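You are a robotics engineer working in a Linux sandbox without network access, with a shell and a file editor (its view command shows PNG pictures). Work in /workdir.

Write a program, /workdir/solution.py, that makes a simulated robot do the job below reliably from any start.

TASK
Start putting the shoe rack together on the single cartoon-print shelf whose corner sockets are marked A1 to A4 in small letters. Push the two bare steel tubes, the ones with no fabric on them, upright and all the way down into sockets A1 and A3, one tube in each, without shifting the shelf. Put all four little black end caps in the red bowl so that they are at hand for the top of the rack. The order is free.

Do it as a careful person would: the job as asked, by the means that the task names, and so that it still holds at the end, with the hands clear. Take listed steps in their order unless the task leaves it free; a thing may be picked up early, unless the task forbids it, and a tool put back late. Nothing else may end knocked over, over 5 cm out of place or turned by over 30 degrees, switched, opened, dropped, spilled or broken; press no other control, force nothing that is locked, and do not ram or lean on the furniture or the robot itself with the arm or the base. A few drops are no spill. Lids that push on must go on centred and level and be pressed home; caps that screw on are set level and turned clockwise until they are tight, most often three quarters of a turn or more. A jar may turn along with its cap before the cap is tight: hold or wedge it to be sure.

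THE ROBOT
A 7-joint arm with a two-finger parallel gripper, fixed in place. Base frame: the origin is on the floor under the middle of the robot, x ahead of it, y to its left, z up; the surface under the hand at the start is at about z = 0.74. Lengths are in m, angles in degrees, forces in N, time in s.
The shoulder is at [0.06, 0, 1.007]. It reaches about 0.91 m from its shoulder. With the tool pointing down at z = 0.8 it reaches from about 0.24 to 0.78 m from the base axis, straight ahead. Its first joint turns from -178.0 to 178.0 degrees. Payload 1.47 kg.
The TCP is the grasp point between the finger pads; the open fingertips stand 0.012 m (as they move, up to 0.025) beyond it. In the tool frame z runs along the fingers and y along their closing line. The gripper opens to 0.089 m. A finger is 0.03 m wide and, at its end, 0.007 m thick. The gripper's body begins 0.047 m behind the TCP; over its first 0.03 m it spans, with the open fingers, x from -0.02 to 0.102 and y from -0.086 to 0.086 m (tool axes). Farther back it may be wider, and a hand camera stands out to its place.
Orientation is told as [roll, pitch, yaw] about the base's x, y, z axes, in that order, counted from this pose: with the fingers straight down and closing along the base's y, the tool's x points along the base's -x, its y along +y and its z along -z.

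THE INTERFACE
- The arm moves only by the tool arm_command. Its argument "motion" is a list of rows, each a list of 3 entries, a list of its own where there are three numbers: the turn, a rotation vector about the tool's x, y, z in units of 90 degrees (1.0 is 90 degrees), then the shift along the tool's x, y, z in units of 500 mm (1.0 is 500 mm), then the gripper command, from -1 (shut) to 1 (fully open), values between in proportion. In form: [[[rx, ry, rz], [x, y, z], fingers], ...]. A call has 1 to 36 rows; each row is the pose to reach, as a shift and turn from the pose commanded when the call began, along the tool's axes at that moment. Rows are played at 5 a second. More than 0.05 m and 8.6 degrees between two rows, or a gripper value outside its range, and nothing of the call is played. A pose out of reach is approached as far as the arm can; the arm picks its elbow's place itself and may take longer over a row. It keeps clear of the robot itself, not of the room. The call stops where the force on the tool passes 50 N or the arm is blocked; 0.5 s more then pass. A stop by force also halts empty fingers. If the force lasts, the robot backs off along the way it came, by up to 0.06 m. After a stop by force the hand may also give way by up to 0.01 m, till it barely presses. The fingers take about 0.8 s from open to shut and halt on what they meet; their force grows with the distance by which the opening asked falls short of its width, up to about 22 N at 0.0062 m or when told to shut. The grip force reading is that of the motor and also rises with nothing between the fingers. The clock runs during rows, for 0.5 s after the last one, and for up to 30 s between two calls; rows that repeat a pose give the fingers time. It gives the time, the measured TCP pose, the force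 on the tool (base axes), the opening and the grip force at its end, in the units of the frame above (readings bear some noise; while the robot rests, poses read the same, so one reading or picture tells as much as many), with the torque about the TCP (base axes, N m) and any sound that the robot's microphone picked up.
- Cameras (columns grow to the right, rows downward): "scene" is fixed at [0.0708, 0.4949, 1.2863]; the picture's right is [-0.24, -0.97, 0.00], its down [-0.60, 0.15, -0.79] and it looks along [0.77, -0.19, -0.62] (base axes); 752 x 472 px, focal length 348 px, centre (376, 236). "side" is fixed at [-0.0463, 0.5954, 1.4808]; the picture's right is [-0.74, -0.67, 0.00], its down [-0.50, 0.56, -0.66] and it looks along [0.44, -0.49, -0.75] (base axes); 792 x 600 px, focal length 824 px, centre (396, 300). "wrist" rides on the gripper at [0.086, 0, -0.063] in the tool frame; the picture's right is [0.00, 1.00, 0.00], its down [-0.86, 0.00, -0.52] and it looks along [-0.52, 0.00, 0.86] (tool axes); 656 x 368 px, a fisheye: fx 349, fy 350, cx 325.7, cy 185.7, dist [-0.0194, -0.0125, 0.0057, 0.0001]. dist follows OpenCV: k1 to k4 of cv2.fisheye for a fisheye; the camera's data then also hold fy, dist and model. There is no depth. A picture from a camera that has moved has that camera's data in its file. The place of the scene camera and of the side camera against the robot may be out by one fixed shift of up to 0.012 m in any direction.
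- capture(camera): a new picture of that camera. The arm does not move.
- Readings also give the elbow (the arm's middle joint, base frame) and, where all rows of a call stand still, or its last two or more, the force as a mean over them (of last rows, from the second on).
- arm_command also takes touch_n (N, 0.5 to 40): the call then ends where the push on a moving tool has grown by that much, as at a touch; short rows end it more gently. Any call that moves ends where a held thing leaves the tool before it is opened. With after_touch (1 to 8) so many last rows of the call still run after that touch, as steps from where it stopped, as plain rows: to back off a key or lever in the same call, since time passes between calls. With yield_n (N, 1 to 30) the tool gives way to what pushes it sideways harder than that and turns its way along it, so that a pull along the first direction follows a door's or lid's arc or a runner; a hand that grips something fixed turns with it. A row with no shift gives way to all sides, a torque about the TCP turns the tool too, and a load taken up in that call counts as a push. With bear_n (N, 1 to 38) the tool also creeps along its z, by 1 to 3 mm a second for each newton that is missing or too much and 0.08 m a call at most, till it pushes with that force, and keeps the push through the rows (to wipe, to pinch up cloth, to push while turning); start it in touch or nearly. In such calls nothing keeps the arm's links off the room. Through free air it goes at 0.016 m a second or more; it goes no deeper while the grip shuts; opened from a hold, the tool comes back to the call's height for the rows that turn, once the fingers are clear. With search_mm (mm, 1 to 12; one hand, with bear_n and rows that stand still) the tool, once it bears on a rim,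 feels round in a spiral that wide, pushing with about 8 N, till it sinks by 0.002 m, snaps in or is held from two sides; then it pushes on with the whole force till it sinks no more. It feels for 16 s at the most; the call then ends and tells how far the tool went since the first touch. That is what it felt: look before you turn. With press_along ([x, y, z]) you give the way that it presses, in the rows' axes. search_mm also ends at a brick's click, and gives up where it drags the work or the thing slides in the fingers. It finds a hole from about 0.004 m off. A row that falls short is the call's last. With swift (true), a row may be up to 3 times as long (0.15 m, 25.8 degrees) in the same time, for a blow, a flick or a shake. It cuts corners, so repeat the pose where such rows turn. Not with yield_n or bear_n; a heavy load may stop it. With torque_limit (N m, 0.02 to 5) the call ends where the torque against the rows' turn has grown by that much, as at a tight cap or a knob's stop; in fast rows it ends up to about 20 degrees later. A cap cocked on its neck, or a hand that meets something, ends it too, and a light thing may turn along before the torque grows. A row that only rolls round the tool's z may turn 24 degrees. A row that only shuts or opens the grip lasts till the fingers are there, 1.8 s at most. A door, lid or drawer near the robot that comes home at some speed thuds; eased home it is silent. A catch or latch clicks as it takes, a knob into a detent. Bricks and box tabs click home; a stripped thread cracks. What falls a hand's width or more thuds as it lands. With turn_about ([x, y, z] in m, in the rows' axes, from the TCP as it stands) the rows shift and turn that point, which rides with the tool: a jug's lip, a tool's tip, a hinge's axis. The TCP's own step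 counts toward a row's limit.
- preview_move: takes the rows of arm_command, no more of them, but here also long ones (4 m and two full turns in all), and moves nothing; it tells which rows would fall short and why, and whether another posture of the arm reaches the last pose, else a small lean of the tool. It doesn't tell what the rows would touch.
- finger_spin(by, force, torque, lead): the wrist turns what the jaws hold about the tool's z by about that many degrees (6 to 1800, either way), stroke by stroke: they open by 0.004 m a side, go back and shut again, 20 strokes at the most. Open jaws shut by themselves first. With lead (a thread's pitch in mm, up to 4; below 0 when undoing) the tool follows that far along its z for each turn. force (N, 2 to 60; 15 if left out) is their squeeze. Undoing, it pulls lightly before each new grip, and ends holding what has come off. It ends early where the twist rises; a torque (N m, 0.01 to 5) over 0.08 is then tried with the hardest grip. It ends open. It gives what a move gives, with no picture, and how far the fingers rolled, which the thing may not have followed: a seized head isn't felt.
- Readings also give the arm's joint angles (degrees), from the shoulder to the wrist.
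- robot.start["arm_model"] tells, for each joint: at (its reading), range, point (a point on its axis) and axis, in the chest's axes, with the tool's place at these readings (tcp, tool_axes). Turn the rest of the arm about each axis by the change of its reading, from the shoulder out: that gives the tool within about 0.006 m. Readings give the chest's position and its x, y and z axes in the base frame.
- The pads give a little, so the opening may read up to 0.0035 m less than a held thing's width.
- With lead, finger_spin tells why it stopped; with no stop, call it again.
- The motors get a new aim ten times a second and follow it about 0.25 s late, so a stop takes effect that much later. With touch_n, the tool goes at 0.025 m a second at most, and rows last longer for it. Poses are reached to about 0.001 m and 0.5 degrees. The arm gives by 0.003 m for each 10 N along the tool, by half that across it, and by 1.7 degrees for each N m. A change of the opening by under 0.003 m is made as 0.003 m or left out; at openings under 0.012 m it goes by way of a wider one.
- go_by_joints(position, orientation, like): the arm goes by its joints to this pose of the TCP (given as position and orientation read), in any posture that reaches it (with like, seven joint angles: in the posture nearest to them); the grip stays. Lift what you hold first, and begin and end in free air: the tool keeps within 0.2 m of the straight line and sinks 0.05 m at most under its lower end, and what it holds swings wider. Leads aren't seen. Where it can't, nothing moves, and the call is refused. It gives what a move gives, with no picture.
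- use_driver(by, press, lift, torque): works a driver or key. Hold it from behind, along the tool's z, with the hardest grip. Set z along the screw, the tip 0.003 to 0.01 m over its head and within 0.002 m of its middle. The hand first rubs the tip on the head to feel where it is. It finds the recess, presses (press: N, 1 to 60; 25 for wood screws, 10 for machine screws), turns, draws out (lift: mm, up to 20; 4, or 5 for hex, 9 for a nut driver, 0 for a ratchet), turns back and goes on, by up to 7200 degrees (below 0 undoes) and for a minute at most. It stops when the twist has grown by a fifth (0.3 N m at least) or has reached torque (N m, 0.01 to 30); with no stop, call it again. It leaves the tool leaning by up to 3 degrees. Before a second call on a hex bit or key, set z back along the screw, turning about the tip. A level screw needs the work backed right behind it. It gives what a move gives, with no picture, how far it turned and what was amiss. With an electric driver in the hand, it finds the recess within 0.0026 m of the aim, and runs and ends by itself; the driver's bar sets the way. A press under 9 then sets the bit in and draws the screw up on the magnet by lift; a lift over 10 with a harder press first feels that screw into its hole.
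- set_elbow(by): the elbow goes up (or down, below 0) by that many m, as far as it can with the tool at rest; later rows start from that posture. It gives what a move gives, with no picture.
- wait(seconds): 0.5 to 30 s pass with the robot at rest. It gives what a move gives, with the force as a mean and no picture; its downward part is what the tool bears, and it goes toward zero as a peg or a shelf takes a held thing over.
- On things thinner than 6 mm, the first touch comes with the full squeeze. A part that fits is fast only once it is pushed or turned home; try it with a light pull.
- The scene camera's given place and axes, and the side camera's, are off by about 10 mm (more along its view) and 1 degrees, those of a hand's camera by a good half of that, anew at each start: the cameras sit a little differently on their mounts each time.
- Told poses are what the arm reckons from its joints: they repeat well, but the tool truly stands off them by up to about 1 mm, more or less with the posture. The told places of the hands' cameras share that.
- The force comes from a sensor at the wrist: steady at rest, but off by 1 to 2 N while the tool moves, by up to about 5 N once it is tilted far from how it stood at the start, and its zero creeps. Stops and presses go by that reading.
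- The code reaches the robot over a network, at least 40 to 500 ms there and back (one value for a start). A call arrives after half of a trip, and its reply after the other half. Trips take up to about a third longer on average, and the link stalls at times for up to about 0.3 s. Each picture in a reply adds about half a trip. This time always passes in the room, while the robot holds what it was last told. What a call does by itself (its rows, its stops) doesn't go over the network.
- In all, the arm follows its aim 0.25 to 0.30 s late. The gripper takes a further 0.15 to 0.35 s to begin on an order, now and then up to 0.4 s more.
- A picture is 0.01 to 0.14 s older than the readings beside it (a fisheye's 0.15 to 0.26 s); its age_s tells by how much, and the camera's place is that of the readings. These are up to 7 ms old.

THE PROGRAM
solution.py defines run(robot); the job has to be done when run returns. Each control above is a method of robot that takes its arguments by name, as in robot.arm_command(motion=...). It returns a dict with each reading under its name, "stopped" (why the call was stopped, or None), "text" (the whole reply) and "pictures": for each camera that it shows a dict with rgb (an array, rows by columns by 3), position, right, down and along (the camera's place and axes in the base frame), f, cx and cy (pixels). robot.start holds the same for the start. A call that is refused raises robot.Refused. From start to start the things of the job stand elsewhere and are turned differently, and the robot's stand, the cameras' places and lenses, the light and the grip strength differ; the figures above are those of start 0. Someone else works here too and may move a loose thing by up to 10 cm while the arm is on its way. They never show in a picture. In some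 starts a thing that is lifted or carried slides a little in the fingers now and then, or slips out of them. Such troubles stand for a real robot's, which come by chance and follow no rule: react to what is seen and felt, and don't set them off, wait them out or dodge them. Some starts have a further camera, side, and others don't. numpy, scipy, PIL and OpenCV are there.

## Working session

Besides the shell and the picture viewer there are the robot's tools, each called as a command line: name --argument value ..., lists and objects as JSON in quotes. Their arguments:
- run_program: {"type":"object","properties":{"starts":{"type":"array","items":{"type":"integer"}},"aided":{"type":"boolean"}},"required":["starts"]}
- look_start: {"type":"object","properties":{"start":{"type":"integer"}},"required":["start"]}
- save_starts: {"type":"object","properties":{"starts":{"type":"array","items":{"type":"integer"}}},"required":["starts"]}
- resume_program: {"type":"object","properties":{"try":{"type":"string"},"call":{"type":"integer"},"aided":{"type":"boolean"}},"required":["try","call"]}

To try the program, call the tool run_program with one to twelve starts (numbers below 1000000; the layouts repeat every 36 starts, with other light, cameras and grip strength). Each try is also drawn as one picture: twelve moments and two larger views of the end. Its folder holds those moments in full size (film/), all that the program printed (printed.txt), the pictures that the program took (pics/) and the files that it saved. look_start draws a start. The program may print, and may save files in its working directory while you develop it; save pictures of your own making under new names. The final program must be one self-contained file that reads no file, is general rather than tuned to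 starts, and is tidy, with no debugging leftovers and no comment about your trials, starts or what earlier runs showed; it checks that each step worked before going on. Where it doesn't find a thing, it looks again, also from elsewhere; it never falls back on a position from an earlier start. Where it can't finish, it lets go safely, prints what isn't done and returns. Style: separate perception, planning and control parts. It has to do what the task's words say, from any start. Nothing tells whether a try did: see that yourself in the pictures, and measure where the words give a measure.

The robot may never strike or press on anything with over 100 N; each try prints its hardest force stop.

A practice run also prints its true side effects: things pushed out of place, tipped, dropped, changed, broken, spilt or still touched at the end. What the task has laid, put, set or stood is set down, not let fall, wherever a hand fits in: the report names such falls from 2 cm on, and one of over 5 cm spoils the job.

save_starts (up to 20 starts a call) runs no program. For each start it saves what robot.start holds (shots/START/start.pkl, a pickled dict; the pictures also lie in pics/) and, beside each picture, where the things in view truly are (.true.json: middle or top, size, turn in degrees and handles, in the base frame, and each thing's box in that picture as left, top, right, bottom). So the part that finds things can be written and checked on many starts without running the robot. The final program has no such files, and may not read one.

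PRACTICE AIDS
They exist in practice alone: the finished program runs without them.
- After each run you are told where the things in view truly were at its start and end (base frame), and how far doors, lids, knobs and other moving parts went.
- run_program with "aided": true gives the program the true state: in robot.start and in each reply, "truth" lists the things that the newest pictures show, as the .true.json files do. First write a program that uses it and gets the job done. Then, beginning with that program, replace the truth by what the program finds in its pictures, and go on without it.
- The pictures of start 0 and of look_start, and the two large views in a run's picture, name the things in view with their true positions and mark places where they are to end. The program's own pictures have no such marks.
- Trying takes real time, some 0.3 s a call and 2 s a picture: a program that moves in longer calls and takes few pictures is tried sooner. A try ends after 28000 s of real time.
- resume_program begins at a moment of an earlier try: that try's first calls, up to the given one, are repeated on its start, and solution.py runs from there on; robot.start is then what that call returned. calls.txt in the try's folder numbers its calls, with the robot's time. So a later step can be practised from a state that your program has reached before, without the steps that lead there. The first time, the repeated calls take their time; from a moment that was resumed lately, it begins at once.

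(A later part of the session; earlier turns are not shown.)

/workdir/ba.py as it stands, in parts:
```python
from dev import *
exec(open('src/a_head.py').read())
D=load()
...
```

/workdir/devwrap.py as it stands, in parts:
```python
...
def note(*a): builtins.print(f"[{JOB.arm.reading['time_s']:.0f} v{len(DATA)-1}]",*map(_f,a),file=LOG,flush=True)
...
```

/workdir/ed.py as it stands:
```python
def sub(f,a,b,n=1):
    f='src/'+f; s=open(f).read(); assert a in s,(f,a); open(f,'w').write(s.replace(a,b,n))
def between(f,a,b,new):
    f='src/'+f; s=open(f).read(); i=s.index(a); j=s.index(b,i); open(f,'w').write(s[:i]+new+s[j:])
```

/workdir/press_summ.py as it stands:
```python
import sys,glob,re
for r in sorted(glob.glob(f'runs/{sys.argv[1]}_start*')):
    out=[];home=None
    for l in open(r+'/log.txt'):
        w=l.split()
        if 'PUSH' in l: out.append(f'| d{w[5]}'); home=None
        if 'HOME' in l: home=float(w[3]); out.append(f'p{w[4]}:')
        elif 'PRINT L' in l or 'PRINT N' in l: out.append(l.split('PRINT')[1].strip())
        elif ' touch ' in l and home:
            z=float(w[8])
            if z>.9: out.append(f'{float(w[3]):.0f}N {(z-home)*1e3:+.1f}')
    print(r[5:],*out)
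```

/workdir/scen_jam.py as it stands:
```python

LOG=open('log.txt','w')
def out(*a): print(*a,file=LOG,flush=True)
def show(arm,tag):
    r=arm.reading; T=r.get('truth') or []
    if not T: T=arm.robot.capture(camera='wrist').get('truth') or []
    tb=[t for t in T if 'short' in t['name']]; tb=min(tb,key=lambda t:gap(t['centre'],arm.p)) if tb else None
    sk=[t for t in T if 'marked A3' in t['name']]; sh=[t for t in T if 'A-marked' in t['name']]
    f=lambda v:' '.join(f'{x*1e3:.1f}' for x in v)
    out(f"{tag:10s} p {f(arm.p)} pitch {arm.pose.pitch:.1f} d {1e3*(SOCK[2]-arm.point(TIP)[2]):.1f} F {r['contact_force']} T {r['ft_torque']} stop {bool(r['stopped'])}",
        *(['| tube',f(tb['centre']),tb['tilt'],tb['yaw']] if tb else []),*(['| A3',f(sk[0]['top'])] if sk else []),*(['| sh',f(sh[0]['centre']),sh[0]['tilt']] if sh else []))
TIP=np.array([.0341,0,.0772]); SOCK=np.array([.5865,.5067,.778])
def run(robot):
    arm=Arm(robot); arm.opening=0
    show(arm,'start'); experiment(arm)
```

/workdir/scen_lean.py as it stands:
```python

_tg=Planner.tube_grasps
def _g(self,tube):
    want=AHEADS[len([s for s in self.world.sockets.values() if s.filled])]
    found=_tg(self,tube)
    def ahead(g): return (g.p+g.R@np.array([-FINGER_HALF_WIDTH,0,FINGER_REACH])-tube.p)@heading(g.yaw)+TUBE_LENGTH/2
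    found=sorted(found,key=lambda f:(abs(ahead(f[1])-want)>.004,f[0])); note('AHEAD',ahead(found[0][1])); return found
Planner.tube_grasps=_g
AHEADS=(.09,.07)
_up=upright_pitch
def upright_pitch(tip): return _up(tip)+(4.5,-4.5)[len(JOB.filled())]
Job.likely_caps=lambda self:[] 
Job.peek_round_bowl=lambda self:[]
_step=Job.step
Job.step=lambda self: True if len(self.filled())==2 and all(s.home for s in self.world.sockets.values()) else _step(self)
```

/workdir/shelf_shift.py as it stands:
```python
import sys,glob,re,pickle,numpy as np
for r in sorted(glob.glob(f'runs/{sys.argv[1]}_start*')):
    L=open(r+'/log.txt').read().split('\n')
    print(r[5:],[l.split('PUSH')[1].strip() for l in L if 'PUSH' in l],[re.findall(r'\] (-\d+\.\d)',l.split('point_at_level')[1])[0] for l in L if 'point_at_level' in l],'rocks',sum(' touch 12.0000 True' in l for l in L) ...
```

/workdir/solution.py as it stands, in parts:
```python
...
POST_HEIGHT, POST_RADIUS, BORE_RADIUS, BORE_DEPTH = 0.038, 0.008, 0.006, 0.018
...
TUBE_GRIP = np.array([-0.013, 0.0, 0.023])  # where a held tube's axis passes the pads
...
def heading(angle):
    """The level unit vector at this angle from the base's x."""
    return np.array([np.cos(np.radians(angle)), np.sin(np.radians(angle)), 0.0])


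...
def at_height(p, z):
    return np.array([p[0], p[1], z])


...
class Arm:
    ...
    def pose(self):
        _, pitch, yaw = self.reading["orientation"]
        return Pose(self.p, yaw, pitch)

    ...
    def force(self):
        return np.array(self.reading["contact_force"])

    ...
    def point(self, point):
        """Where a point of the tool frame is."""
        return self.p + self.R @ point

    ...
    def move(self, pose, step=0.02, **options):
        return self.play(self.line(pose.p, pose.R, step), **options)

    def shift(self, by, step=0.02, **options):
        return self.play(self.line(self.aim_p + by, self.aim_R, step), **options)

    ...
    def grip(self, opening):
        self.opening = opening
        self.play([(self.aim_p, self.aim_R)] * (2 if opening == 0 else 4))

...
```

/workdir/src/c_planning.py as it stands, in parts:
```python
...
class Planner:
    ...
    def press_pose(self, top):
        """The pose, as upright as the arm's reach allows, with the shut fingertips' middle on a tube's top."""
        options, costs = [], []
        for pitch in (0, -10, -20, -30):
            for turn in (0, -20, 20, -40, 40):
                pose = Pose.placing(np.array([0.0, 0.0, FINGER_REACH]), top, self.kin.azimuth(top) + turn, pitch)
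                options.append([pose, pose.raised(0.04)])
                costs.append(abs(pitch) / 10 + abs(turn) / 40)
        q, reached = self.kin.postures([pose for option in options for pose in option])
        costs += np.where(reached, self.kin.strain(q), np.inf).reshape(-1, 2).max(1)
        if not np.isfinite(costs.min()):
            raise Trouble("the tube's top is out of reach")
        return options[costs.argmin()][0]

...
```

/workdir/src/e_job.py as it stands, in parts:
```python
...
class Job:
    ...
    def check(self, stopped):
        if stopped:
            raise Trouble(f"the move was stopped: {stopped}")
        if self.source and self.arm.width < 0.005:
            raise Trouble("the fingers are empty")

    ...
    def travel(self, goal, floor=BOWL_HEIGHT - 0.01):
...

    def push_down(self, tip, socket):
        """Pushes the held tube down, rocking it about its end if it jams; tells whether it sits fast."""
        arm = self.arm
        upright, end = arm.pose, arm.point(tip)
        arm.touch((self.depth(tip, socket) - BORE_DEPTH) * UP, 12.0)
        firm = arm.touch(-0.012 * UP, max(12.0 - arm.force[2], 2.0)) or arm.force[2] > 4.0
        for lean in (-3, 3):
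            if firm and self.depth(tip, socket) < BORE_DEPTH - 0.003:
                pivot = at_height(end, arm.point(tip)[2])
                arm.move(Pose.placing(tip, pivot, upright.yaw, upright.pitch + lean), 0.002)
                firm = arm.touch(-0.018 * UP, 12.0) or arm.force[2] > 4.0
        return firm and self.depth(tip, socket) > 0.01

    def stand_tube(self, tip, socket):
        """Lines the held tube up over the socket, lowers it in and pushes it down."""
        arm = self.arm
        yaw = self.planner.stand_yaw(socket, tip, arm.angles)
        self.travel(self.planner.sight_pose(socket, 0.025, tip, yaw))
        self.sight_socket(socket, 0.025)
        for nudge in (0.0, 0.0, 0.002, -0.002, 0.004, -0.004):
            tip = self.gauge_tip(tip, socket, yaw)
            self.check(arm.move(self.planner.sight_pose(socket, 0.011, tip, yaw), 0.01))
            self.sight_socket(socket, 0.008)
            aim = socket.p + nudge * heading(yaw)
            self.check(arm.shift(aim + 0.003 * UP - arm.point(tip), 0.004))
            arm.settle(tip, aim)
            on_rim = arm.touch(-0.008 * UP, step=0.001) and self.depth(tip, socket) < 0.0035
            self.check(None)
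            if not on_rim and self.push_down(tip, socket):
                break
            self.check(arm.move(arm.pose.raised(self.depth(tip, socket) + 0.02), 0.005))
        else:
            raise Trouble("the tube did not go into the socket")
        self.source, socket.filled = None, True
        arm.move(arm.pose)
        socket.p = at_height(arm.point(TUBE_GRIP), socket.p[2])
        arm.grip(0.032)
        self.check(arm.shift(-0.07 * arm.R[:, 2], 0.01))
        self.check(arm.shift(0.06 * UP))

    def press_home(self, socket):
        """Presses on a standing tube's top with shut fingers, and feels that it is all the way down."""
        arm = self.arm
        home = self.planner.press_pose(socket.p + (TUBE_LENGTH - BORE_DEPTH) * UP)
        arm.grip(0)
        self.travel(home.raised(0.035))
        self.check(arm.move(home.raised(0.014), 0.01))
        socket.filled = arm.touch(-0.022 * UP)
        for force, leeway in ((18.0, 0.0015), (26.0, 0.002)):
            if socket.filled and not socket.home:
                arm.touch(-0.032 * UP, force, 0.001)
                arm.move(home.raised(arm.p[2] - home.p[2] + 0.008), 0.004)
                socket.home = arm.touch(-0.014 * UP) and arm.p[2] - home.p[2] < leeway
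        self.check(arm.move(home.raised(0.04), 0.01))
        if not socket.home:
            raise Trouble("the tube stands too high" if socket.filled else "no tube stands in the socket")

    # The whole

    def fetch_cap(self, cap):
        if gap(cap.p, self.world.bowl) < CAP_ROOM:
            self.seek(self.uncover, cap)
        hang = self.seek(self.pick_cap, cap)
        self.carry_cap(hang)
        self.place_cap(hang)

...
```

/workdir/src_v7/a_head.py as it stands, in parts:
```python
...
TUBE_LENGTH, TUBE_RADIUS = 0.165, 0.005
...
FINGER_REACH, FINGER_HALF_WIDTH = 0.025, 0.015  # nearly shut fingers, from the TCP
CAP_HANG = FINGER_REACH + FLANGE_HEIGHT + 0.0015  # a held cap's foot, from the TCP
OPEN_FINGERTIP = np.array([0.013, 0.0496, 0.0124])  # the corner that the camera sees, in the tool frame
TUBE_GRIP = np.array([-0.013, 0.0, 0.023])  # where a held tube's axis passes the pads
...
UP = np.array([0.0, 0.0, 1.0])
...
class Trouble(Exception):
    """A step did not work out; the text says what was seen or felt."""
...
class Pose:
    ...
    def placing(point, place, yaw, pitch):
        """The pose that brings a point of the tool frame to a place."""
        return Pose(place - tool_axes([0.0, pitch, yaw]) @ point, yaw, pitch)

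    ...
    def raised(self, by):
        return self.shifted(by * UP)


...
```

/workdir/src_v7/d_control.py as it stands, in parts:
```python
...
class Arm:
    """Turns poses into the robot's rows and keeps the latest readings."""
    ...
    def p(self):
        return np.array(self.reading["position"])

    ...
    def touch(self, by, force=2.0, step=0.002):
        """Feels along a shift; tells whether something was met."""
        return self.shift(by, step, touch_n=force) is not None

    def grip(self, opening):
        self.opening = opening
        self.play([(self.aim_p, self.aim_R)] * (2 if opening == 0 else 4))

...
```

```bash
cd /workdir; python3 shelf_shift.py 056; python3 press_summ.py 056; for s in 1021 1014; do echo == $s; grep -E "touch|PUSH|HOME|MOVED|point_at|PRINT" runs/056_start$s/log.txt | cut -c1-150 ; done
```

```text
056_start1009 ['True depth 15.5 pitch -44.3000', 'True depth 17.8 pitch -54.9000'] ['-41.2', '-51.1'] rocks 2
056_start1012 ['True depth 13.9 pitch -37.0000', 'True depth 17.3 pitch -50.9000'] ['-40.4', '-49.9'] rocks 2
056_start1014 ['True depth 15.0 pitch -36.9000', 'True depth 18.1 pitch -49.4000'] ['-40.1', '-49.3'] rocks 2
056_start1021 ['True depth 13.7 pitch -37.8000', 'True depth 16.2 pitch -50.9000'] ['-40.8', '-49.7'] rocks 2
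056_start1009 | d15.5 p-10: 2N +2.1 18N -0.5 2N -0.6 | d17.8 p-10: 2N -1.0 18N -1.2 2N -1.2
056_start1012 | d13.9 p0: 2N +3.4 18N +2.4 2N +3.0 26N +1.7 2N +2.7 Looking again, as the tube stands too high. | d17.3 p-10: 2N -0.1 18N -1.1 2N -1.0 p0: 2N +3.3 18N -0.3 2N -6.1 26N -11.0 2N -10.0
056_start1014 | d15.0 p0: 2N +3.2 18N +1.5 2N +1.7 26N +0.7 2N +1.0 | d18.1 p-10: 2N -0.1 18N +0.1 2N -0.3
056_start1021 | d13.7 p0: 2N +4.0 18N +2.9 2N +3.4 26N +1.8 2N +2.9 Looking again, as the tube stands too high. | d16.2 p-20: 2N +1.2 18N -0.6 2N -1.2 p0: 2N +3.8 18N +0.6 2N +1.2
== 1021
[126 v14] touch 2.0000 True from 0.7808 to 0.7681 F [0.9, -0.7, 0.4] w 0.0316
[154 v18] touch 2.0000 True from 0.8904 to 0.8750 F [-0.4, 0.2, -0.8] w 0.0100
[156 v19] point_at_level [50.3 -0.  84.9] -40.8165 c [-8.7 -0.  27.2] true c [-8.   0.1 26.9] tilt 86 foot 0.778
[167 v20] touch 2.0000 False from 0.8781 to 0.8704 F [-0.6, 0.2, -1.2] w 0.0100
[169 v20] touch 12.0000 False from 0.8704 to 0.8632 F [-0.9, -0.2, 6.9] w 0.0100
[171 v20] touch 5.1000 True from 0.8632 to 0.8621 F [-1.2, 0.1, -0.7] w 0.0100
[171 v20] MOVED A-marked  [763. 255. 759.] call 100 arm_command [651.5  44.9 861.7]
[175 v20] touch 12.0000 True from 0.8617 to 0.8606 F [-1.1, 0.2, -1.3] w 0.0100
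[179 v20] touch 12.0000 True from 0.8630 to 0.8622 F [-0.5, 0.5, -0.1] w 0.0100
[179 v20] PUSH True depth 13.7 pitch -37.8000
[180 v20] MOVED short ste [678.  30. 848.] call 105 arm_command [660.4  39.9 861.7]
[186 v20] HOME 0.9500 0
[200 v20] touch 2.0000 True from 0.9639 to 0.9540 F [-0.3, 0.1, 0.7] w 0.0000
[200 v20] MOVED short ste [680.  29. 847.] call 114 arm_command [685.   26.9 952.9]
[204 v20] touch 18.0000 True from 0.9540 to 0.9529 F [-0.6, 0.3, 1.0] w 0.0000
[208 v20] touch 2.0000 True from 0.9601 to 0.9534 F [-0.5, 0.3, 0.7] w 0.0000
[214 v20] touch 26.0000 True from 0.9534 to 0.9518 F [-1.3, 0.1, 2.9] w 0.0000
[218 v20] touch 2.0000 True from 0.9588 to 0.9529 F [-0.6, 0.1, 0.8] w 0.0000
[219 v20] PRINT Looking again, as the tube stands too high.
[325 v32] touch 2.0000 True from 0.7813 to 0.7684 F [0.7, -0.5, 0.6] w 0.0240
[356 v36] touch 2.0000 True from 0.8663 to 0.8510 F [-1.3, 0.7, -0.6] w 0.0100
[358 v37] point_at_level [35.8 -0.6 70.9] -49.7455 c [-23.1   0.1  13.1] true c [-21.6   0.5  11.8] tilt 95 foot 0.778
[369 v38] touch 2.0000 False from 0.8547 to 0.8461 F [-1.2, 0.7, -1.0] w 0.0100
[371 v38] touch 12.0000 False from 0.8461 to 0.8393 F [-1.8, -0.2, 5.6] w 0.0100
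[371 v38] MOVED short ste [676.  32. 847.] call 205 arm_command [605.  455.8 834.3]
[373 v38] touch 6.4000 True from 0.8393 to 0.8343 F [-1.3, 0.4, -1.0] w 0.0100
[373 v38] PUSH True depth 16.2 pitch -50.9000
[374 v38] MOVED short ste [631. 455. 844.] call 207 arm_command [605.4 455.9 834.3]
[380 v38] HOME 0.9485 -20
[394 v38] touch 2.0000 True from 0.9625 to 0.9497 F [-0.5, 0.4, 0.8] w 0.0000
[394 v38] MOVED short ste [674.  33. 847.] call 217 arm_command [625.5 455.  947.9]
[394 v38] MOVED short ste [632. 456. 842.] call 217 arm_command [625.5 455.  947.9]
[400 v38] touch 18.0000 True from 0.9497 to 0.9479 F [-0.9, -0.1, 1.9] w 0.0000
[403 v38] touch 2.0000 True from 0.9539 to 0.9473 F [-0.7, 0.4, 0.8] w 0.0000
[405 v38] HOME 0.9500 0
[421 v38] touch 2.0000 True from 0.9636 to 0.9538 F [0.0, 0.3, 0.6] w 0.0000
[421 v38] MOVED short ste [674.  33. 845.] call 228 arm_command [685.3  27.5 950.6]
[426 v38] touch 18.0000 True from 0.9538 to 0.9506 F [0.0, 0.4, 0.9] w 0.0000
[429 v38] touch 2.0000 True from 0.9586 to 0.9512 F [-0.1, 0.4, 0.2] w 0.0000
[431 v38] PRINT Done: the tubes stand in A1 and A3 and the caps are in the bowl.
== 1014
[155 v15] touch 2.0000 True from 0.7810 to 0.7683 F [-0.8, -0.5, 1.2] w 0.0317
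[190 v19] touch 2.0000 True from 0.8902 to 0.8769 F [-0.4, 0.0, 0.9] w 0.0099
[192 v20] point_at_level [49.9 -1.1 87.6] -40.1199 c [-7.6 -0.1 28.5] true c [-6.  -0.6 27.5] tilt 86 foot 0.778
[210 v21] touch 2.0000 False from 0.8804 to 0.8719 F [-0.8, 0.1, 0.6] w 0.0099
[213 v21] touch 12.0000 False from 0.8719 to 0.8657 F [-0.7, -0.3, 8.2] w 0.0099
[215 v21] touch 3.8000 True from 0.8657 to 0.8647 F [-0.5, -0.2, 1.1] w 0.0099
[215 v21] MOVED A-marked  [713. 305. 759.] call 111 arm_command [602.2  94.5 864.3]
[219 v21] touch 12.0000 True from 0.8643 to 0.8612 F [-0.7, 0.2, 0.9] w 0.0099
[219 v21] MOVED A-marked  [717. 303. 759.] call 113 arm_command [610.8  89.3 863.6]
[224 v21] touch 12.0000 True from 0.8636 to 0.8630 F [-0.7, 0.7, 1.3] w 0.0099
[224 v21] PUSH True depth 15.0 pitch -36.9000
[225 v21] MOVED short ste [629.  79. 846.] call 116 arm_command [611.4  90.  862.9]
[231 v21] HOME 0.9500 0
[246 v21] touch 2.0000 True from 0.9638 to 0.9532 F [-1.1, 0.2, 1.5] w 0.0000
[246 v21] MOVED short ste [631.  79. 845.] call 125 arm_command [636.7  78.4 951.5]
[251 v21] touch 18.0000 True from 0.9532 to 0.9515 F [-1.8, 0.2, 2.4] w 0.0000
[255 v21] touch 2.0000 True from 0.9585 to 0.9517 F [-1.1, 0.1, 1.2] w 0.0000
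[262 v21] touch 26.0000 True from 0.9517 to 0.9507 F [-1.6, 0.0, 2.8] w 0.0000
[262 v21] MOVED short ste [629.  79. 844.] call 129 arm_command [632.5  77.2 958. ]
[265 v21] touch 2.0000 True from 0.9580 to 0.9510 F [-1.3, 0.1, 1.3] w 0.0000
[290 v23] touch 2.0000 True from 0.7812 to 0.7687 F [-0.8, 0.0, 1.2] w 0.0320
[327 v27] touch 2.0000 True from 0.8674 to 0.8530 F [-0.2, 0.5, 1.1] w 0.0099
[328 v28] point_at_level [36.6 -0.4 73.3] -49.3176 c [-21.3   0.1  14.6] true c [-20.    0.4  13.1] tilt 94 foot 0.778
[344 v29] MOVED short ste [627.  80. 844.] call 177 arm_command [554.8 500.8 848.8]
[347 v29] touch 2.0000 False from 0.8565 to 0.8488 F [-0.2, 0.0, 0.8] w 0.0099
[349 v29] touch 12.0000 False from 0.8488 to 0.8405 F [-1.1, -0.3, 6.3] w 0.0099
[349 v29] MOVED A-marked  [715. 303. 759.] call 179 arm_command [555.2 501.2 835.4]
[352 v29] touch 5.7000 True from 0.8405 to 0.8354 F [-0.5, 0.0, 0.5] w 0.0099
[352 v29] PUSH True depth 18.1 pitch -49.4000
[353 v29] MOVED short ste [577. 501. 843.] call 181 arm_command [554.3 501.1 835.7]
[359 v29] HOME 0.9496 -10
[378 v29] touch 2.0000 True from 0.9636 to 0.9495 F [-0.9, -0.4, 0.7] w 0.0000
[378 v29] MOVED short ste [625.  81. 844.] call 192 arm_command [579.9 498.8 949.7]
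[383 v29] touch 18.0000 True from 0.9495 to 0.9497 F [-1.2, -0.7, 2.0] w 0.0000
[387 v29] touch 2.0000 True from 0.9570 to 0.9493 F [-0.9, -0.6, 1.0] w 0.0000
[389 v29] PRINT Done: the tubes stand in A1 and A3 and the caps are in the bowl.
```

```bash
cd /workdir; cat > x3.py <<'E'
def experiment(arm):
    place,rest,ahead=arm.point(TUBE_GRIP),arm.force[2],heading(arm.pose.yaw)
    sways=iter(np.array([-2,-4,-6,-8,-4,0,2,4,6,0])/1000); sway=0
    depth=lambda:SOCK[2]-arm.point(TIP)[2]
    for k in range(30):
        load=arm.force[2]-rest
        if depth()>BORE_DEPTH-.002 and load>8 or depth()>BORE_DEPTH+.004: break
        if load>8: sway=next(sways,None)
        if sway is None: break
        arm.shift(at_height(place+sway*ahead-arm.point(TUBE_GRIP),-np.clip((11-load)/1500,0,.003)),.002); show(arm,f's{sway*1e3:.0f}')
    arm.move(arm.pose); show(arm,'relax')
    arm.grip(.032); show(arm,'open')
E
cat src/*.py scen_jam.py x3.py > solution.py
```

```text
(no output)
```

resume_program --try "051_start1016" --call 158 --aided true

```text
start 1016: the program ran to its end; ended at 248 s after 11 calls; force stops 0; side effects: none; picture: runs/057_start1016/film.png
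truly, at the start (base frame, m): short steel tube middle [0.482, 0.312, 0.745], turned -160.0 degrees; socket marked A1 top [0.62, 0.084, 0.76], turned 5.0 degrees; short steel tube middle [0.327, 0.217, 0.745], turned 8.0 degrees; socket marked A3 top [0.583, 0.506, 0.76], turned 5.0 degrees; end cap middle [0.407, 0.391, 0.748], turned 147.0 degrees; plastic bowl middle [0.454, -0.048, 0.764], turned 168.0 degrees; end cap middle [0.323, 0.279, 0.748], turned -66.0 degrees; end cap middle [0.415, 0.485, 0.748], turned 176.0 degrees; end cap middle [0.356, 0.462, 0.748], turned -102.0 degrees
truly, at the end (base frame, m): short steel tube middle [0.621, 0.083, 0.842], turned 16.0 degrees; socket marked A1 top [0.621, 0.083, 0.76], turned 5.0 degrees; short steel tube middle [0.582, 0.504, 0.842], turned 32.0 degrees; socket marked A3 top [0.582, 0.505, 0.76], turned 5.0 degrees; end cap middle [0.407, 0.391, 0.748], turned 147.0 degrees; plastic bowl middle [0.454, -0.048, 0.764], turned 168.0 degrees; end cap middle [0.323, 0.279, 0.748], turned -66.0 degrees; end cap middle [0.415, 0.485, 0.748], turned 176.0 degrees; end cap middle [0.356, 0.462, 0.748], turned -102.0 degrees; side panel tube middle [0.562, 0.727, 0.745], turned -85.0 degrees; A-marked shoe rack shelf middle [0.715, 0.304, 0.759], turned 5.0 degrees; side panel tube middle [0.581, 0.753, 0.746], turned -89.0 degrees; side panel tube middle [0.622, 0.747, 0.747], turned -96.0 degrees; side panel tube middle [0.647, 0.746, 0.747], turned -108.0 degrees; side panel middle [0.675, 0.737, 0.741], its own corners [[0.564, 0.788, 0.741], [0.575, 0.667, 0.741], [0.785, 0.685, 0.745], [0.775, 0.807, 0.745]], 100% lying open; side panel tube middle [0.606, 0.774, 0.746], turned -96.0 degrees
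```

```bash
cd /workdir; cat runs/057_start1016/log.txt | cut -c1-200
```

```text
start      p 562.4 502.5 853.5 pitch -40.9 d 5.2 F [0.1, -0.5, 0.3] T [0.0, -0.06, 0.02] stop False | tube 587.0 505.0 856.0 86 -173.0 | A3 583.0 504.0 760.0 | sh 715.0 304.0 759.0 0
s0         p 562.4 502.7 851.0 pitch -40.9 d 7.7 F [-0.4, -0.6, 1.4] T [0.01, -0.05, 0.01] stop False | tube 587.0 506.0 853.0 86 -170.0 | A3 582.0 505.0 760.0 | sh 715.0 304.0 759.0 0
s0         p 562.5 503.0 850.1 pitch -41.1 d 8.5 F [-0.6, -1.0, 3.5] T [0.0, -0.09, 0.01] stop False | tube 587.0 506.0 853.0 86 -168.0 | A3 582.0 505.0 760.0 | sh 715.0 304.0 759.0 0
s0         p 562.6 502.6 847.8 pitch -41.2 d 10.7 F [-0.6, -0.2, 4.2] T [0.04, -0.09, 0.03] stop False | tube 587.0 506.0 850.0 86 -170.0 | A3 582.0 505.0 760.0 | sh 715.0 304.0 759.0 0
s0         p 562.2 502.5 845.6 pitch -41.4 d 12.9 F [0.0, 0.1, 5.3] T [0.07, -0.17, 0.03] stop False | tube 587.0 505.0 848.0 86 -171.0 | A3 582.0 505.0 760.0 | sh 715.0 304.0 759.0 0
s0         p 562.2 502.7 844.5 pitch -41.5 d 13.9 F [-0.6, -0.8, 7.2] T [0.05, -0.17, 0.03] stop False | tube 587.0 505.0 847.0 86 -170.0 | A3 582.0 505.0 760.0 | sh 715.0 304.0 759.0 0
s0         p 562.4 503.0 844.0 pitch -41.6 d 14.4 F [-0.9, -1.1, 9.1] T [0.03, -0.21, 0.02] stop False | tube 587.0 506.0 847.0 86 -166.0 | A3 582.0 505.0 760.0 | sh 715.0 304.0 759.0 0
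s-2        p 561.3 502.6 843.0 pitch -41.6 d 15.4 F [-0.5, -0.4, 9.8] T [0.08, -0.3, 0.03] stop False | tube 586.0 505.0 845.0 87 -169.0 | A3 582.0 505.0 760.0 | sh 715.0 304.0 759.0 0
s-4        p 558.1 501.7 840.0 pitch -41.4 d 18.5 F [0.2, 0.3, 7.8] T [0.08, -0.22, 0.04] stop False | tube 582.0 504.0 843.0 90 116.0 | A3 582.0 505.0 760.0 | sh 715.0 304.0 759.0 0
s-4        p 558.2 501.9 839.6 pitch -41.4 d 18.9 F [-0.9, -0.3, 9.6] T [0.05, -0.23, 0.02] stop False | tube 582.0 505.0 842.0 90 158.0 | A3 582.0 505.0 760.0 | sh 715.0 304.0 759.0 0
relax      p 557.8 502.1 839.7 pitch -41.1 d 18.9 F [0.5, 0.0, 1.4] T [0.05, -0.04, 0.05] stop False | tube 582.0 504.0 842.0 90 37.0 | A3 582.0 505.0 760.0 | sh 715.0 304.0 759.0 0
open       p 557.8 502.1 839.7 pitch -41.2 d 18.8 F [-0.2, -0.3, 0.0] T [0.02, -0.02, 0.02] stop False | tube 582.0 504.0 842.0 90 32.0 | A3 582.0 505.0 760.0 | sh 715.0 304.0 759.0 0
```

```bash
cd /workdir; python3 - <<'E'
from ed import *
sub('d_control.py','''    def grip(self, opening):
''','''    def press(self, point, place, force, lowest):
        """Pushes down step by step till the force reads so much, or a point of the tool frame is so low.

        The arm gives sideways under load, so each step also brings that point back over a place.
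        """
        for _ in range(15):
            sink = np.clip((force + 2.0 - self.force[2]) / 1500, 0.0, 0.003)
            stopped = self.shift(at_height(place - self.point(point), -sink), 0.002)
            if stopped or self.force[2] > force or self.point(point)[2] < lowest:
                return

    def grip(self, opening):
''')
between('e_job.py','    def push_down(self, tip, socket):','    def stand_tube(self, tip, socket):','''    def push_down(self, tip, socket):
        """Pushes the held tube down, swaying it to and fro if it jams; tells whether it sits fast."""
        arm = self.arm
        unloaded, grip = arm.force[2], arm.point(TUBE_GRIP)
        lowest = grip[2] + self.depth(tip, socket) - BORE_DEPTH - 0.004
        sway = np.linalg.norm(tip - TUBE_GRIP) * heading(arm.pose.yaw)
        for lean in np.radians([0, -2, 2, -4, 4, -6, 6, 0]):
            arm.press(TUBE_GRIP, grip + lean * sway, unloaded + 9.0, lowest)
            if not 0.008 < self.depth(tip, socket) < BORE_DEPTH - 0.002:
                break
        return arm.force[2] > unloaded + 4.0 and self.depth(tip, socket) > 0.01

''')
between('e_job.py','    def press_home(self, socket):','    # The whole','''    def press_home(self, socket):
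        """Presses on a standing tube's top with shut fingers, and feels that it is all the way down."""
        arm, top = self.arm, socket.p + (TUBE_LENGTH - BORE_DEPTH) * UP
        home = self.planner.press_pose(top)
        arm.grip(0)
        self.travel(home.raised(0.035))
        self.check(arm.move(home.raised(0.014), 0.01))
        unloaded = arm.force[2]
        socket.filled = arm.touch(-0.022 * UP)
        for force, leeway in ((18.0, 0.0015), (26.0, 0.002)):
            if socket.filled and not socket.home:
                arm.press(SHUT_FINGERTIPS, top, unloaded + force, top[2] - 0.004)
                arm.move(home.raised(arm.p[2] - home.p[2] + 0.008), 0.004)
                socket.home = arm.touch(-0.014 * UP) and -0.004 < arm.p[2] - home.p[2] < leeway
        self.check(arm.move(home.raised(0.04), 0.01))
        if not socket.home:
            raise Trouble("the tube's top is not where it belongs" if socket.filled else "no tube stands in the socket")

''')
sub('c_planning.py','Pose.placing(np.array([0.0, 0.0, FINGER_REACH]), top,','Pose.placing(SHUT_FINGERTIPS, top,')
sub('a_head.py','OPEN_FINGERTIP =','SHUT_FINGERTIPS = np.array([0.0, 0.0, FINGER_REACH])  # their middle, in the tool frame\nOPEN_FINGERTIP =')
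E
cat >> devwrap.py <<'E'
_press=Arm.press
def _pr(self,point,place,force,lowest):
    t=self.reading['time_s']; _press(self,point,place,force,lowest); note('touch',round(force,1),'press from 0 to',self.p[2],'F',self.force.tolist(),'off',(self.point(point)-place)[:2],'t',self.reading['time_s']-t)
Arm.press=_pr
E
awk 'length>120' src/*.py; ./mk.sh; cat scen_lean.py >> solution.py
```

```text
(no output)
```

run_program --starts '[1009,1012,1014,1021]' --aided true

```text
start 1009: the program ran to its end; ended at 289 s after 196 calls; force stops 0; side effects: none; picture: runs/058_start1009/film.png
truly, at the start (base frame, m): short steel tube middle [0.375, 0.34, 0.745], turned 55.0 degrees; socket marked A1 top [0.626, 0.392, 0.76], turned 50.0 degrees; short steel tube middle [0.346, 0.174, 0.745], turned 133.0 degrees; socket marked A3 top [0.302, 0.664, 0.76], turned 50.0 degrees; end cap middle [0.261, 0.471, 0.748], turned 133.0 degrees; plastic bowl middle [0.63, 0.195, 0.764], turned -180.0 degrees; end cap middle [0.234, 0.36, 0.748], turned -106.0 degrees; end cap middle [0.315, 0.569, 0.748], turned 113.0 degrees; end cap middle [0.216, 0.488, 0.748], turned -48.0 degrees
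truly, at the end (base frame, m): short steel tube middle [0.622, 0.393, 0.842], turned -124.0 degrees; socket marked A1 top [0.622, 0.393, 0.76], turned 50.0 degrees; short steel tube middle [0.299, 0.667, 0.842], turned 127.0 degrees; socket marked A3 top [0.299, 0.667, 0.76], turned 50.0 degrees; end cap middle [0.261, 0.471, 0.748], turned 133.0 degrees; plastic bowl middle [0.63, 0.195, 0.764], turned -180.0 degrees; end cap middle [0.234, 0.36, 0.748], turned -106.0 degrees; end cap middle [0.315, 0.569, 0.748], turned 113.0 degrees; end cap middle [0.216, 0.488, 0.748], turned -48.0 degrees; A-marked shoe rack shelf middle [0.534, 0.617, 0.759], turned 50.0 degrees; B-marked shoe rack shelf middle [0.92, 0.475, 0.835], turned -37.0 degrees; C-marked shoe rack shelf middle [0.908, 0.484, 0.797], turned -37.0 degrees; D-marked shoe rack shelf middle [0.92, 0.475, 0.759], turned -37.0 degrees
Done: the tubes stand in A1 and A3 and the caps are in the bowl.

start 1012: the program ran to its end; ended at 303 s after 203 calls; force stops 0; side effects: none; picture: runs/058_start1012/film.png
truly, at the start (base frame, m): short steel tube middle [0.327, 0.421, 0.745], turned 88.0 degrees; socket marked A1 top [0.62, 0.084, 0.76], turned 5.0 degrees; short steel tube middle [0.29, 0.396, 0.745], turned -85.0 degrees; socket marked A3 top [0.583, 0.506, 0.76], turned 5.0 degrees; end cap middle [0.469, 0.371, 0.748], turned -124.0 degrees; plastic bowl middle [0.425, 0.145, 0.764], turned -175.0 degrees; end cap middle [0.407, 0.361, 0.748], turned -102.0 degrees; end cap middle [0.545, 0.524, 0.748], turned -175.0 degrees; end cap middle [0.394, 0.476, 0.748], turned 36.0 degrees; A-marked shoe rack shelf middle [0.715, 0.305, 0.759], turned 5.0 degrees
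truly, at the end (base frame, m): short steel tube middle [0.621, 0.084, 0.842], turned 37.0 degrees; socket marked A1 top [0.621, 0.084, 0.76], turned 5.0 degrees; short steel tube middle [0.581, 0.505, 0.842], turned 8.0 degrees; socket marked A3 top [0.581, 0.505, 0.76], turned 5.0 degrees; end cap middle [0.469, 0.371, 0.748], turned -124.0 degrees; plastic bowl middle [0.425, 0.145, 0.764], turned -175.0 degrees; end cap middle [0.407, 0.361, 0.748], turned -102.0 degrees; end cap middle [0.545, 0.524, 0.748], turned -175.0 degrees; end cap middle [0.394, 0.476, 0.748], turned 36.0 degrees; A-marked shoe rack shelf middle [0.715, 0.305, 0.759], turned 5.0 degrees; side panel tube middle [0.562, 0.727, 0.745], turned -85.0 degrees; side panel tube middle [0.622, 0.747, 0.747], turned -96.0 degrees; side panel tube middle [0.581, 0.753, 0.746], turned -89.0 degrees; side panel tube middle [0.647, 0.746, 0.747], turned -108.0 degrees; side panel middle [0.675, 0.737, 0.741], its own corners [[0.564, 0.788, 0.741], [0.575, 0.667, 0.741], [0.785, 0.685, 0.745], [0.775, 0.807, 0.745]], 100% lying open; side panel middle [0.753, 0.711, 0.747], its own corners [[0.672, 0.802, 0.743], [0.635, 0.686, 0.743], [0.833, 0.62, 0.75], [0.872, 0.736, 0.75]], 100% lying open
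Done: the tubes stand in A1 and A3 and the caps are in the bowl.

start 1014: the program ran to its end; ended at 388 s after 204 calls; force stops 0; side effects: none; picture: runs/058_start1014/film.png
truly, at the start (base frame, m): short steel tube middle [0.521, 0.453, 0.745], turned -77.0 degrees; socket marked A1 top [0.62, 0.084, 0.76], turned 5.0 degrees; short steel tube middle [0.378, 0.314, 0.745], turned 76.0 degrees; socket marked A3 top [0.583, 0.506, 0.76], turned 5.0 degrees; end cap middle [0.466, 0.413, 0.748], turned -101.0 degrees; plastic bowl middle [0.417, 0.085, 0.764], turned -26.0 degrees; end cap middle [0.32, 0.389, 0.748], turned 31.0 degrees; end cap middle [0.465, 0.564, 0.748], turned 112.0 degrees; end cap middle [0.335, 0.537, 0.748], turned -126.0 degrees
truly, at the end (base frame, m): short steel tube middle [0.621, 0.084, 0.842], turned 84.0 degrees; socket marked A1 top [0.621, 0.084, 0.76], turned 5.0 degrees; short steel tube middle [0.583, 0.505, 0.842], turned 10.0 degrees; socket marked A3 top [0.583, 0.505, 0.76], turned 5.0 degrees; end cap middle [0.466, 0.413, 0.748], turned -101.0 degrees; plastic bowl middle [0.417, 0.085, 0.764], turned -26.0 degrees; end cap middle [0.32, 0.389, 0.748], turned 31.0 degrees; end cap middle [0.465, 0.564, 0.748], turned 112.0 degrees; end cap middle [0.335, 0.537, 0.748], turned -126.0 degrees; A-marked shoe rack shelf middle [0.715, 0.305, 0.759], turned 5.0 degrees; side panel tube middle [0.562, 0.727, 0.745], turned -85.0 degrees; side panel tube middle [0.622, 0.747, 0.747], turned -96.0 degrees; side panel tube middle [0.581, 0.753, 0.746], turned -89.0 degrees; side panel tube middle [0.647, 0.746, 0.747], turned -108.0 degrees; side panel middle [0.675, 0.737, 0.741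], its own corners [[0.564, 0.788, 0.741], [0.575, 0.667, 0.741], [0.785, 0.685, 0.745], [0.775, 0.807, 0.745]], 100% lying open; side panel middle [0.753, 0.711, 0.747], its own corners [[0.672, 0.802, 0.743], [0.635, 0.686, 0.743], [0.833, 0.62, 0.75], [0.872, 0.736, 0.75]], 100% lying open
Done: the tubes stand in A1 and A3 and the caps are in the bowl.

start 1021: the program ran to its end; ended at 333 s after 198 calls; force stops 0; side effects: none; picture: runs/058_start1021/film.png
truly, at the start (base frame, m): short steel tube middle [0.38, 0.352, 0.745], turned -2.0 degrees; socket marked A1 top [0.67, 0.034, 0.76], turned 5.0 degrees; short steel tube middle [0.445, 0.155, 0.745], turned -159.0 degrees; socket marked A3 top [0.633, 0.456, 0.76], turned 5.0 degrees; end cap middle [0.514, 0.376, 0.748], turned -32.0 degrees; plastic bowl middle [0.509, -0.037, 0.764], turned 109.0 degrees; end cap middle [0.37, 0.314, 0.748], turned 135.0 degrees; end cap middle [0.471, 0.509, 0.748], turned -32.0 degrees; end cap middle [0.425, 0.502, 0.748], turned -94.0 degrees
truly, at the end (base frame, m): short steel tube middle [0.67, 0.034, 0.842], turned -110.0 degrees; socket marked A1 top [0.67, 0.034, 0.76], turned 6.0 degrees; short steel tube middle [0.623, 0.454, 0.842], turned 170.0 degrees; socket marked A3 top [0.623, 0.454, 0.76], turned 6.0 degrees; end cap middle [0.514, 0.376, 0.748], turned -32.0 degrees; plastic bowl middle [0.509, -0.037, 0.764], turned 109.0 degrees; end cap middle [0.37, 0.314, 0.748], turned 135.0 degrees; end cap middle [0.471, 0.509, 0.748], turned -32.0 degrees; end cap middle [0.425, 0.502, 0.748], turned -94.0 degrees; A-marked shoe rack shelf middle [0.76, 0.256, 0.759], turned 6.0 degrees; side panel tube middle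 [0.612, 0.677, 0.745], turned -85.0 degrees; side panel tube middle [0.672, 0.697, 0.747], turned -96.0 degrees; side panel tube middle [0.631, 0.703, 0.746], turned -89.0 degrees; side panel tube middle [0.697, 0.696, 0.747], turned -108.0 degrees; side panel middle [0.725, 0.687, 0.741], its own corners [[0.614, 0.738, 0.741], [0.625, 0.617, 0.741], [0.835, 0.635, 0.745], [0.825, 0.757, 0.745]], 100% lying open; side panel tube middle [0.656, 0.724, 0.746], turned -96.0 degrees
Done: the tubes stand in A1 and A3 and the caps are in the bowl.
```

```bash
cd /workdir; python3 press_summ.py 058; for s in 1009 1012 1014 1021; do echo == $s; grep -E "press from|PUSH|HOME|MOVED|PRINT" runs/058_start$s/log.txt | cut -c1-110 ; done
```

```text
058_start1009 | d17.4 p-10: 2N -0.1 18N -1.5 2N -0.8 | d19.1 p-10: 2N -1.1 18N -1.9 2N -1.1
058_start1012 | d16.0 p0: 2N +0.9 18N -1.5 2N -1.1 | d17.1 p-10: 2N +0.1 18N -1.5 2N -0.7
058_start1014 | d17.7 p0: 2N -0.2 18N -1.1 2N -0.8 | d18.9 p-10: 2N -0.2 18N -0.8 2N -0.2
058_start1021 | d16.7 p0: 2N +0.3 18N -1.6 2N -1.0 | d16.6 p-10: 2N +1.8 18N -1.4 2N -0.9
== 1009
[154 v19] touch 9.2000 press from 0 to 0.8621 F [-0.1, 0.5, 9.5] off [-0.   0.5] t 6.0000
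[156 v19] touch 9.2000 press from 0 to 0.8579 F [-1.1, 1.0, 9.4] off [-0.5 -0.1] t 2.1000
[156 v19] PUSH True depth 17.4 pitch -42.0000
[156 v19] MOVED short ste [303. 663. 843.] call 104 arm_command [283.6 651.8 857.6]
[162 v19] HOME 0.9496 -10
[177 v19] touch 18.2000 press from 0 to 0.9481 F [-1.0, 1.2, 18.3] off [0.1 0.5] t 6.9000
[248 v27] touch 9.6000 press from 0 to 0.8374 F [-1.3, -0.4, 10.2] off [0.8 0.9] t 5.1000
[249 v27] touch 9.6000 press from 0 to 0.8366 F [0.8, 1.0, 9.9] off [ 1.1 -0.2] t 1.0000
[250 v27] touch 9.6000 press from 0 to 0.8364 F [-1.3, -0.1, 11.9] off [-1.6  0.5] t 1.0000
[252 v27] touch 9.6000 press from 0 to 0.8354 F [2.5, 0.5, 10.4] off [ 1.2 -0.6] t 2.2000
[253 v27] touch 9.6000 press from 0 to 0.8343 F [-0.6, -0.2, 11.5] off [-2.4  1. ] t 1.6000
[253 v27] MOVED short ste [300. 666. 842.] call 173 arm_command [590.4 391.7 833.3]
[253 v27] MOVED A-marked  [535. 616. 759.] call 173 arm_command [590.4 391.7 833.3]
[256 v27] touch 9.6000 press from 0 to 0.8334 F [2.4, 0.1, 10.6] off [ 0.1 -0.5] t 2.6000
[258 v27] touch 9.6000 press from 0 to 0.8304 F [-3.3, -1.3, 10.1] off [-4.4  0.7] t 2.2000
[258 v27] PUSH True depth 19.1 pitch -51.7000
[259 v27] MOVED short ste [622. 393. 842.] call 177 arm_command [597.2 392.9 830.1]
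[264 v27] HOME 0.9496 -10
[283 v27] touch 18.3000 press from 0 to 0.9477 F [-1.0, 0.5, 19.5] off [0.4 0.4] t 6.9000
[289 v27] PRINT Done: the tubes stand in A1 and A3 and the caps are in the bowl.
== 1012
[168 v21] touch 8.0000 press from 0 to 0.8638 F [-0.7, 1.2, 9.5] off [1.  0.2] t 5.2000
[170 v21] touch 8.0000 press from 0 to 0.8603 F [-2.0, 0.9, 9.4] off [-0.3  0.6] t 2.1000
[170 v21] PUSH True depth 16.0 pitch -40.6000
[171 v21] MOVED short ste [623.  84. 844.] call 110 arm_command [603.6  94.4 860.3]
[178 v21] HOME 0.9500 0
[194 v21] MOVED short ste [623.  84. 842.] call 122 arm_command [624.8  82.2 948.6]
[197 v21] touch 17.8000 press from 0 to 0.9485 F [-0.5, -0.1, 18.9] off [ 1.1 -0. ] t 6.3000
[266 v29] touch 7.2000 press from 0 to 0.8375 F [-0.3, 0.1, 8.2] off [0.1 0.4] t 7.1000
[267 v29] touch 7.2000 press from 0 to 0.8369 F [1.2, 0.9, 8.6] off [ 1.9 -0.3] t 1.0000
[268 v29] touch 7.2000 press from 0 to 0.8367 F [-0.4, 0.1, 9.3] off [-2.   0.4] t 1.1000
[268 v29] MOVED short ste [619.  84. 843.] call 181 arm_command [550.4 503.8 836.2]
[268 v29] MOVED A-marked  [715. 305. 762.] call 181 arm_command [550.4 503.8 836.2]
[270 v29] touch 7.2000 press from 0 to 0.8362 F [2.0, 1.0, 7.6] off [ 2.1 -0.9] t 1.2000
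[271 v29] touch 7.2000 press from 0 to 0.8343 F [0.5, 0.7, 7.8] off [-1.8  0.3] t 1.5000
[271 v29] PUSH True depth 17.1 pitch -49.9000
[272 v29] MOVED short ste [580. 505. 843.] call 184 arm_command [555.5 504.7 834.1]
[277 v29] HOME 0.9496 -10
[296 v29] MOVED short ste [621.  84. 842.] call 200 arm_command [577.6 502.7 948.1]
[297 v29] touch 17.9000 press from 0 to 0.9481 F [0.5, -0.6, 18.3] off [0.5 0.7] t 7.3000
[303 v29] PRINT Done: the tubes stand in A1 and A3 and the caps are in the bowl.
== 1014
[212 v21] touch 9.4000 press from 0 to 0.8622 F [-0.5, -0.1, 10.4] off [0.1 0.8] t 8.2000
[215 v21] touch 9.4000 press from 0 to 0.8591 F [-0.9, -0.4, 10.1] off [-0.9  0.3] t 2.8000
[215 v21] PUSH True depth 17.7 pitch -40.0000
[217 v21] MOVED short ste [621.  84. 843.] call 112 arm_command [602.3  95.3 859.2]
[224 v21] HOME 0.9500 0
[247 v21] touch 18.5000 press from 0 to 0.9489 F [-0.2, -0.3, 20.3] off [0.5 0.7] t 8.5000
[339 v29] touch 9.6000 press from 0 to 0.8386 F [0.0, -0.9, 10.4] off [0.5 0.2] t 9.5000
[340 v29] touch 9.6000 press from 0 to 0.8381 F [1.3, -0.4, 11.2] off [ 1.8 -0.2] t 1.3000
[342 v29] touch 9.6000 press from 0 to 0.8381 F [-0.5, -0.6, 11.6] off [-2.  0.] t 1.4000
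[342 v29] MOVED short ste [618.  84. 843.] call 181 arm_command [551.  505.5 837.4]
[342 v29] MOVED A-marked  [715. 305. 763.] call 181 arm_command [551.  505.5 837.4]
[343 v29] touch 9.6000 press from 0 to 0.8374 F [1.5, -0.2, 10.8] off [ 1.5 -0.9] t 1.6000
[347 v29] touch 9.6000 press from 0 to 0.8346 F [-2.3, -2.0, 10.9] off [-0.9  0.1] t 3.4000
[347 v29] PUSH True depth 18.9 pitch -49.6000
[348 v29] MOVED short ste [583. 506. 842.] call 185 arm_command [558.  506.2 834.2]
[354 v29] HOME 0.9496 -10
[380 v29] touch 18.2000 press from 0 to 0.9488 F [-1.3, -0.2, 19.2] off [0.4 0.4] t 9.7000
[387 v29] PRINT Done: the tubes stand in A1 and A3 and the caps are in the bowl.
== 1021
[177 v20] touch 7.9000 press from 0 to 0.8615 F [-0.2, -0.3, 8.4] off [0.3 0.3] t 7.0000
[180 v20] touch 7.9000 press from 0 to 0.8582 F [-1.5, 0.4, 8.3] off [-0.2  0.2] t 2.3000
[180 v20] PUSH True depth 16.7 pitch -41.6000
[180 v20] MOVED short ste [671.  33. 844.] call 106 arm_command [652.7  44.6 858.1]
[186 v20] HOME 0.9500 0
[204 v20] MOVED short ste [672.  33. 842.] call 118 arm_command [674.5  32.3 948.5]
[208 v20] touch 17.9000 press from 0 to 0.9484 F [-0.5, -0.1, 18.9] off [1.1 0.4] t 7.4000
[287 v28] touch 8.2000 press from 0 to 0.8375 F [-2.0, -0.7, 8.3] off [0.6 0.8] t 6.1000
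[289 v28] touch 8.2000 press from 0 to 0.8367 F [0.1, 0.3, 9.2] off [0.4 0.4] t 2.2000
[290 v28] touch 8.2000 press from 0 to 0.8364 F [-1.9, 0.0, 10.5] off [-1.8  0.3] t 1.4000
[290 v28] MOVED short ste [669.  34. 843.] call 173 arm_command [599.9 454.2 835.7]
[290 v28] MOVED A-marked  [765. 255. 761.] call 173 arm_command [599.9 454.2 835.7]
[292 v28] touch 8.2000 press from 0 to 0.8357 F [0.8, 0.7, 8.5] off [ 2.1 -0.9] t 1.4000
[294 v28] touch 8.2000 press from 0 to 0.8343 F [-1.5, -0.4, 9.0] off [-2.   0.4] t 1.7000
[294 v28] MOVED short ste [663.  33. 843.] call 175 arm_command [596.7 454.1 833.4]
[294 v28] MOVED A-marked  [763. 254. 769.] call 175 arm_command [596.7 454.1 833.4]
[297 v28] touch 8.2000 press from 0 to 0.8332 F [0.5, -0.7, 10.2] off [ 1.1 -0.5] t 3.0000
[297 v28] PUSH True depth 16.6 pitch -51.4000
[297 v28] MOVED A-marked  [761. 256. 759.] call 177 arm_command [596.6 453.8 833.3]
[298 v28] MOVED short ste [622. 454. 845.] call 178 arm_command [596.5 453.8 833.4]
[304 v28] HOME 0.9496 -10
[321 v28] MOVED short ste [622. 454. 843.] call 191 arm_command [619.3 452.1 948.8]
[327 v28] touch 17.9000 press from 0 to 0.9482 F [-0.4, -0.4, 19.1] off [0.4 0.6] t 9.7000
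[333 v28] PRINT Done: the tubes stand in A1 and A3 and the caps are in the bowl.
```

```bash
cd /workdir; python3 - <<'E'
from ed import *
sub('e_job.py','[0, -2, 2, -4, 4, -6, 6, 0]','[0, -3, 3, 5, -5, 0]')
E
./mk.sh; cat scen_lean.py >> solution.py
```

```text
(no output)
```

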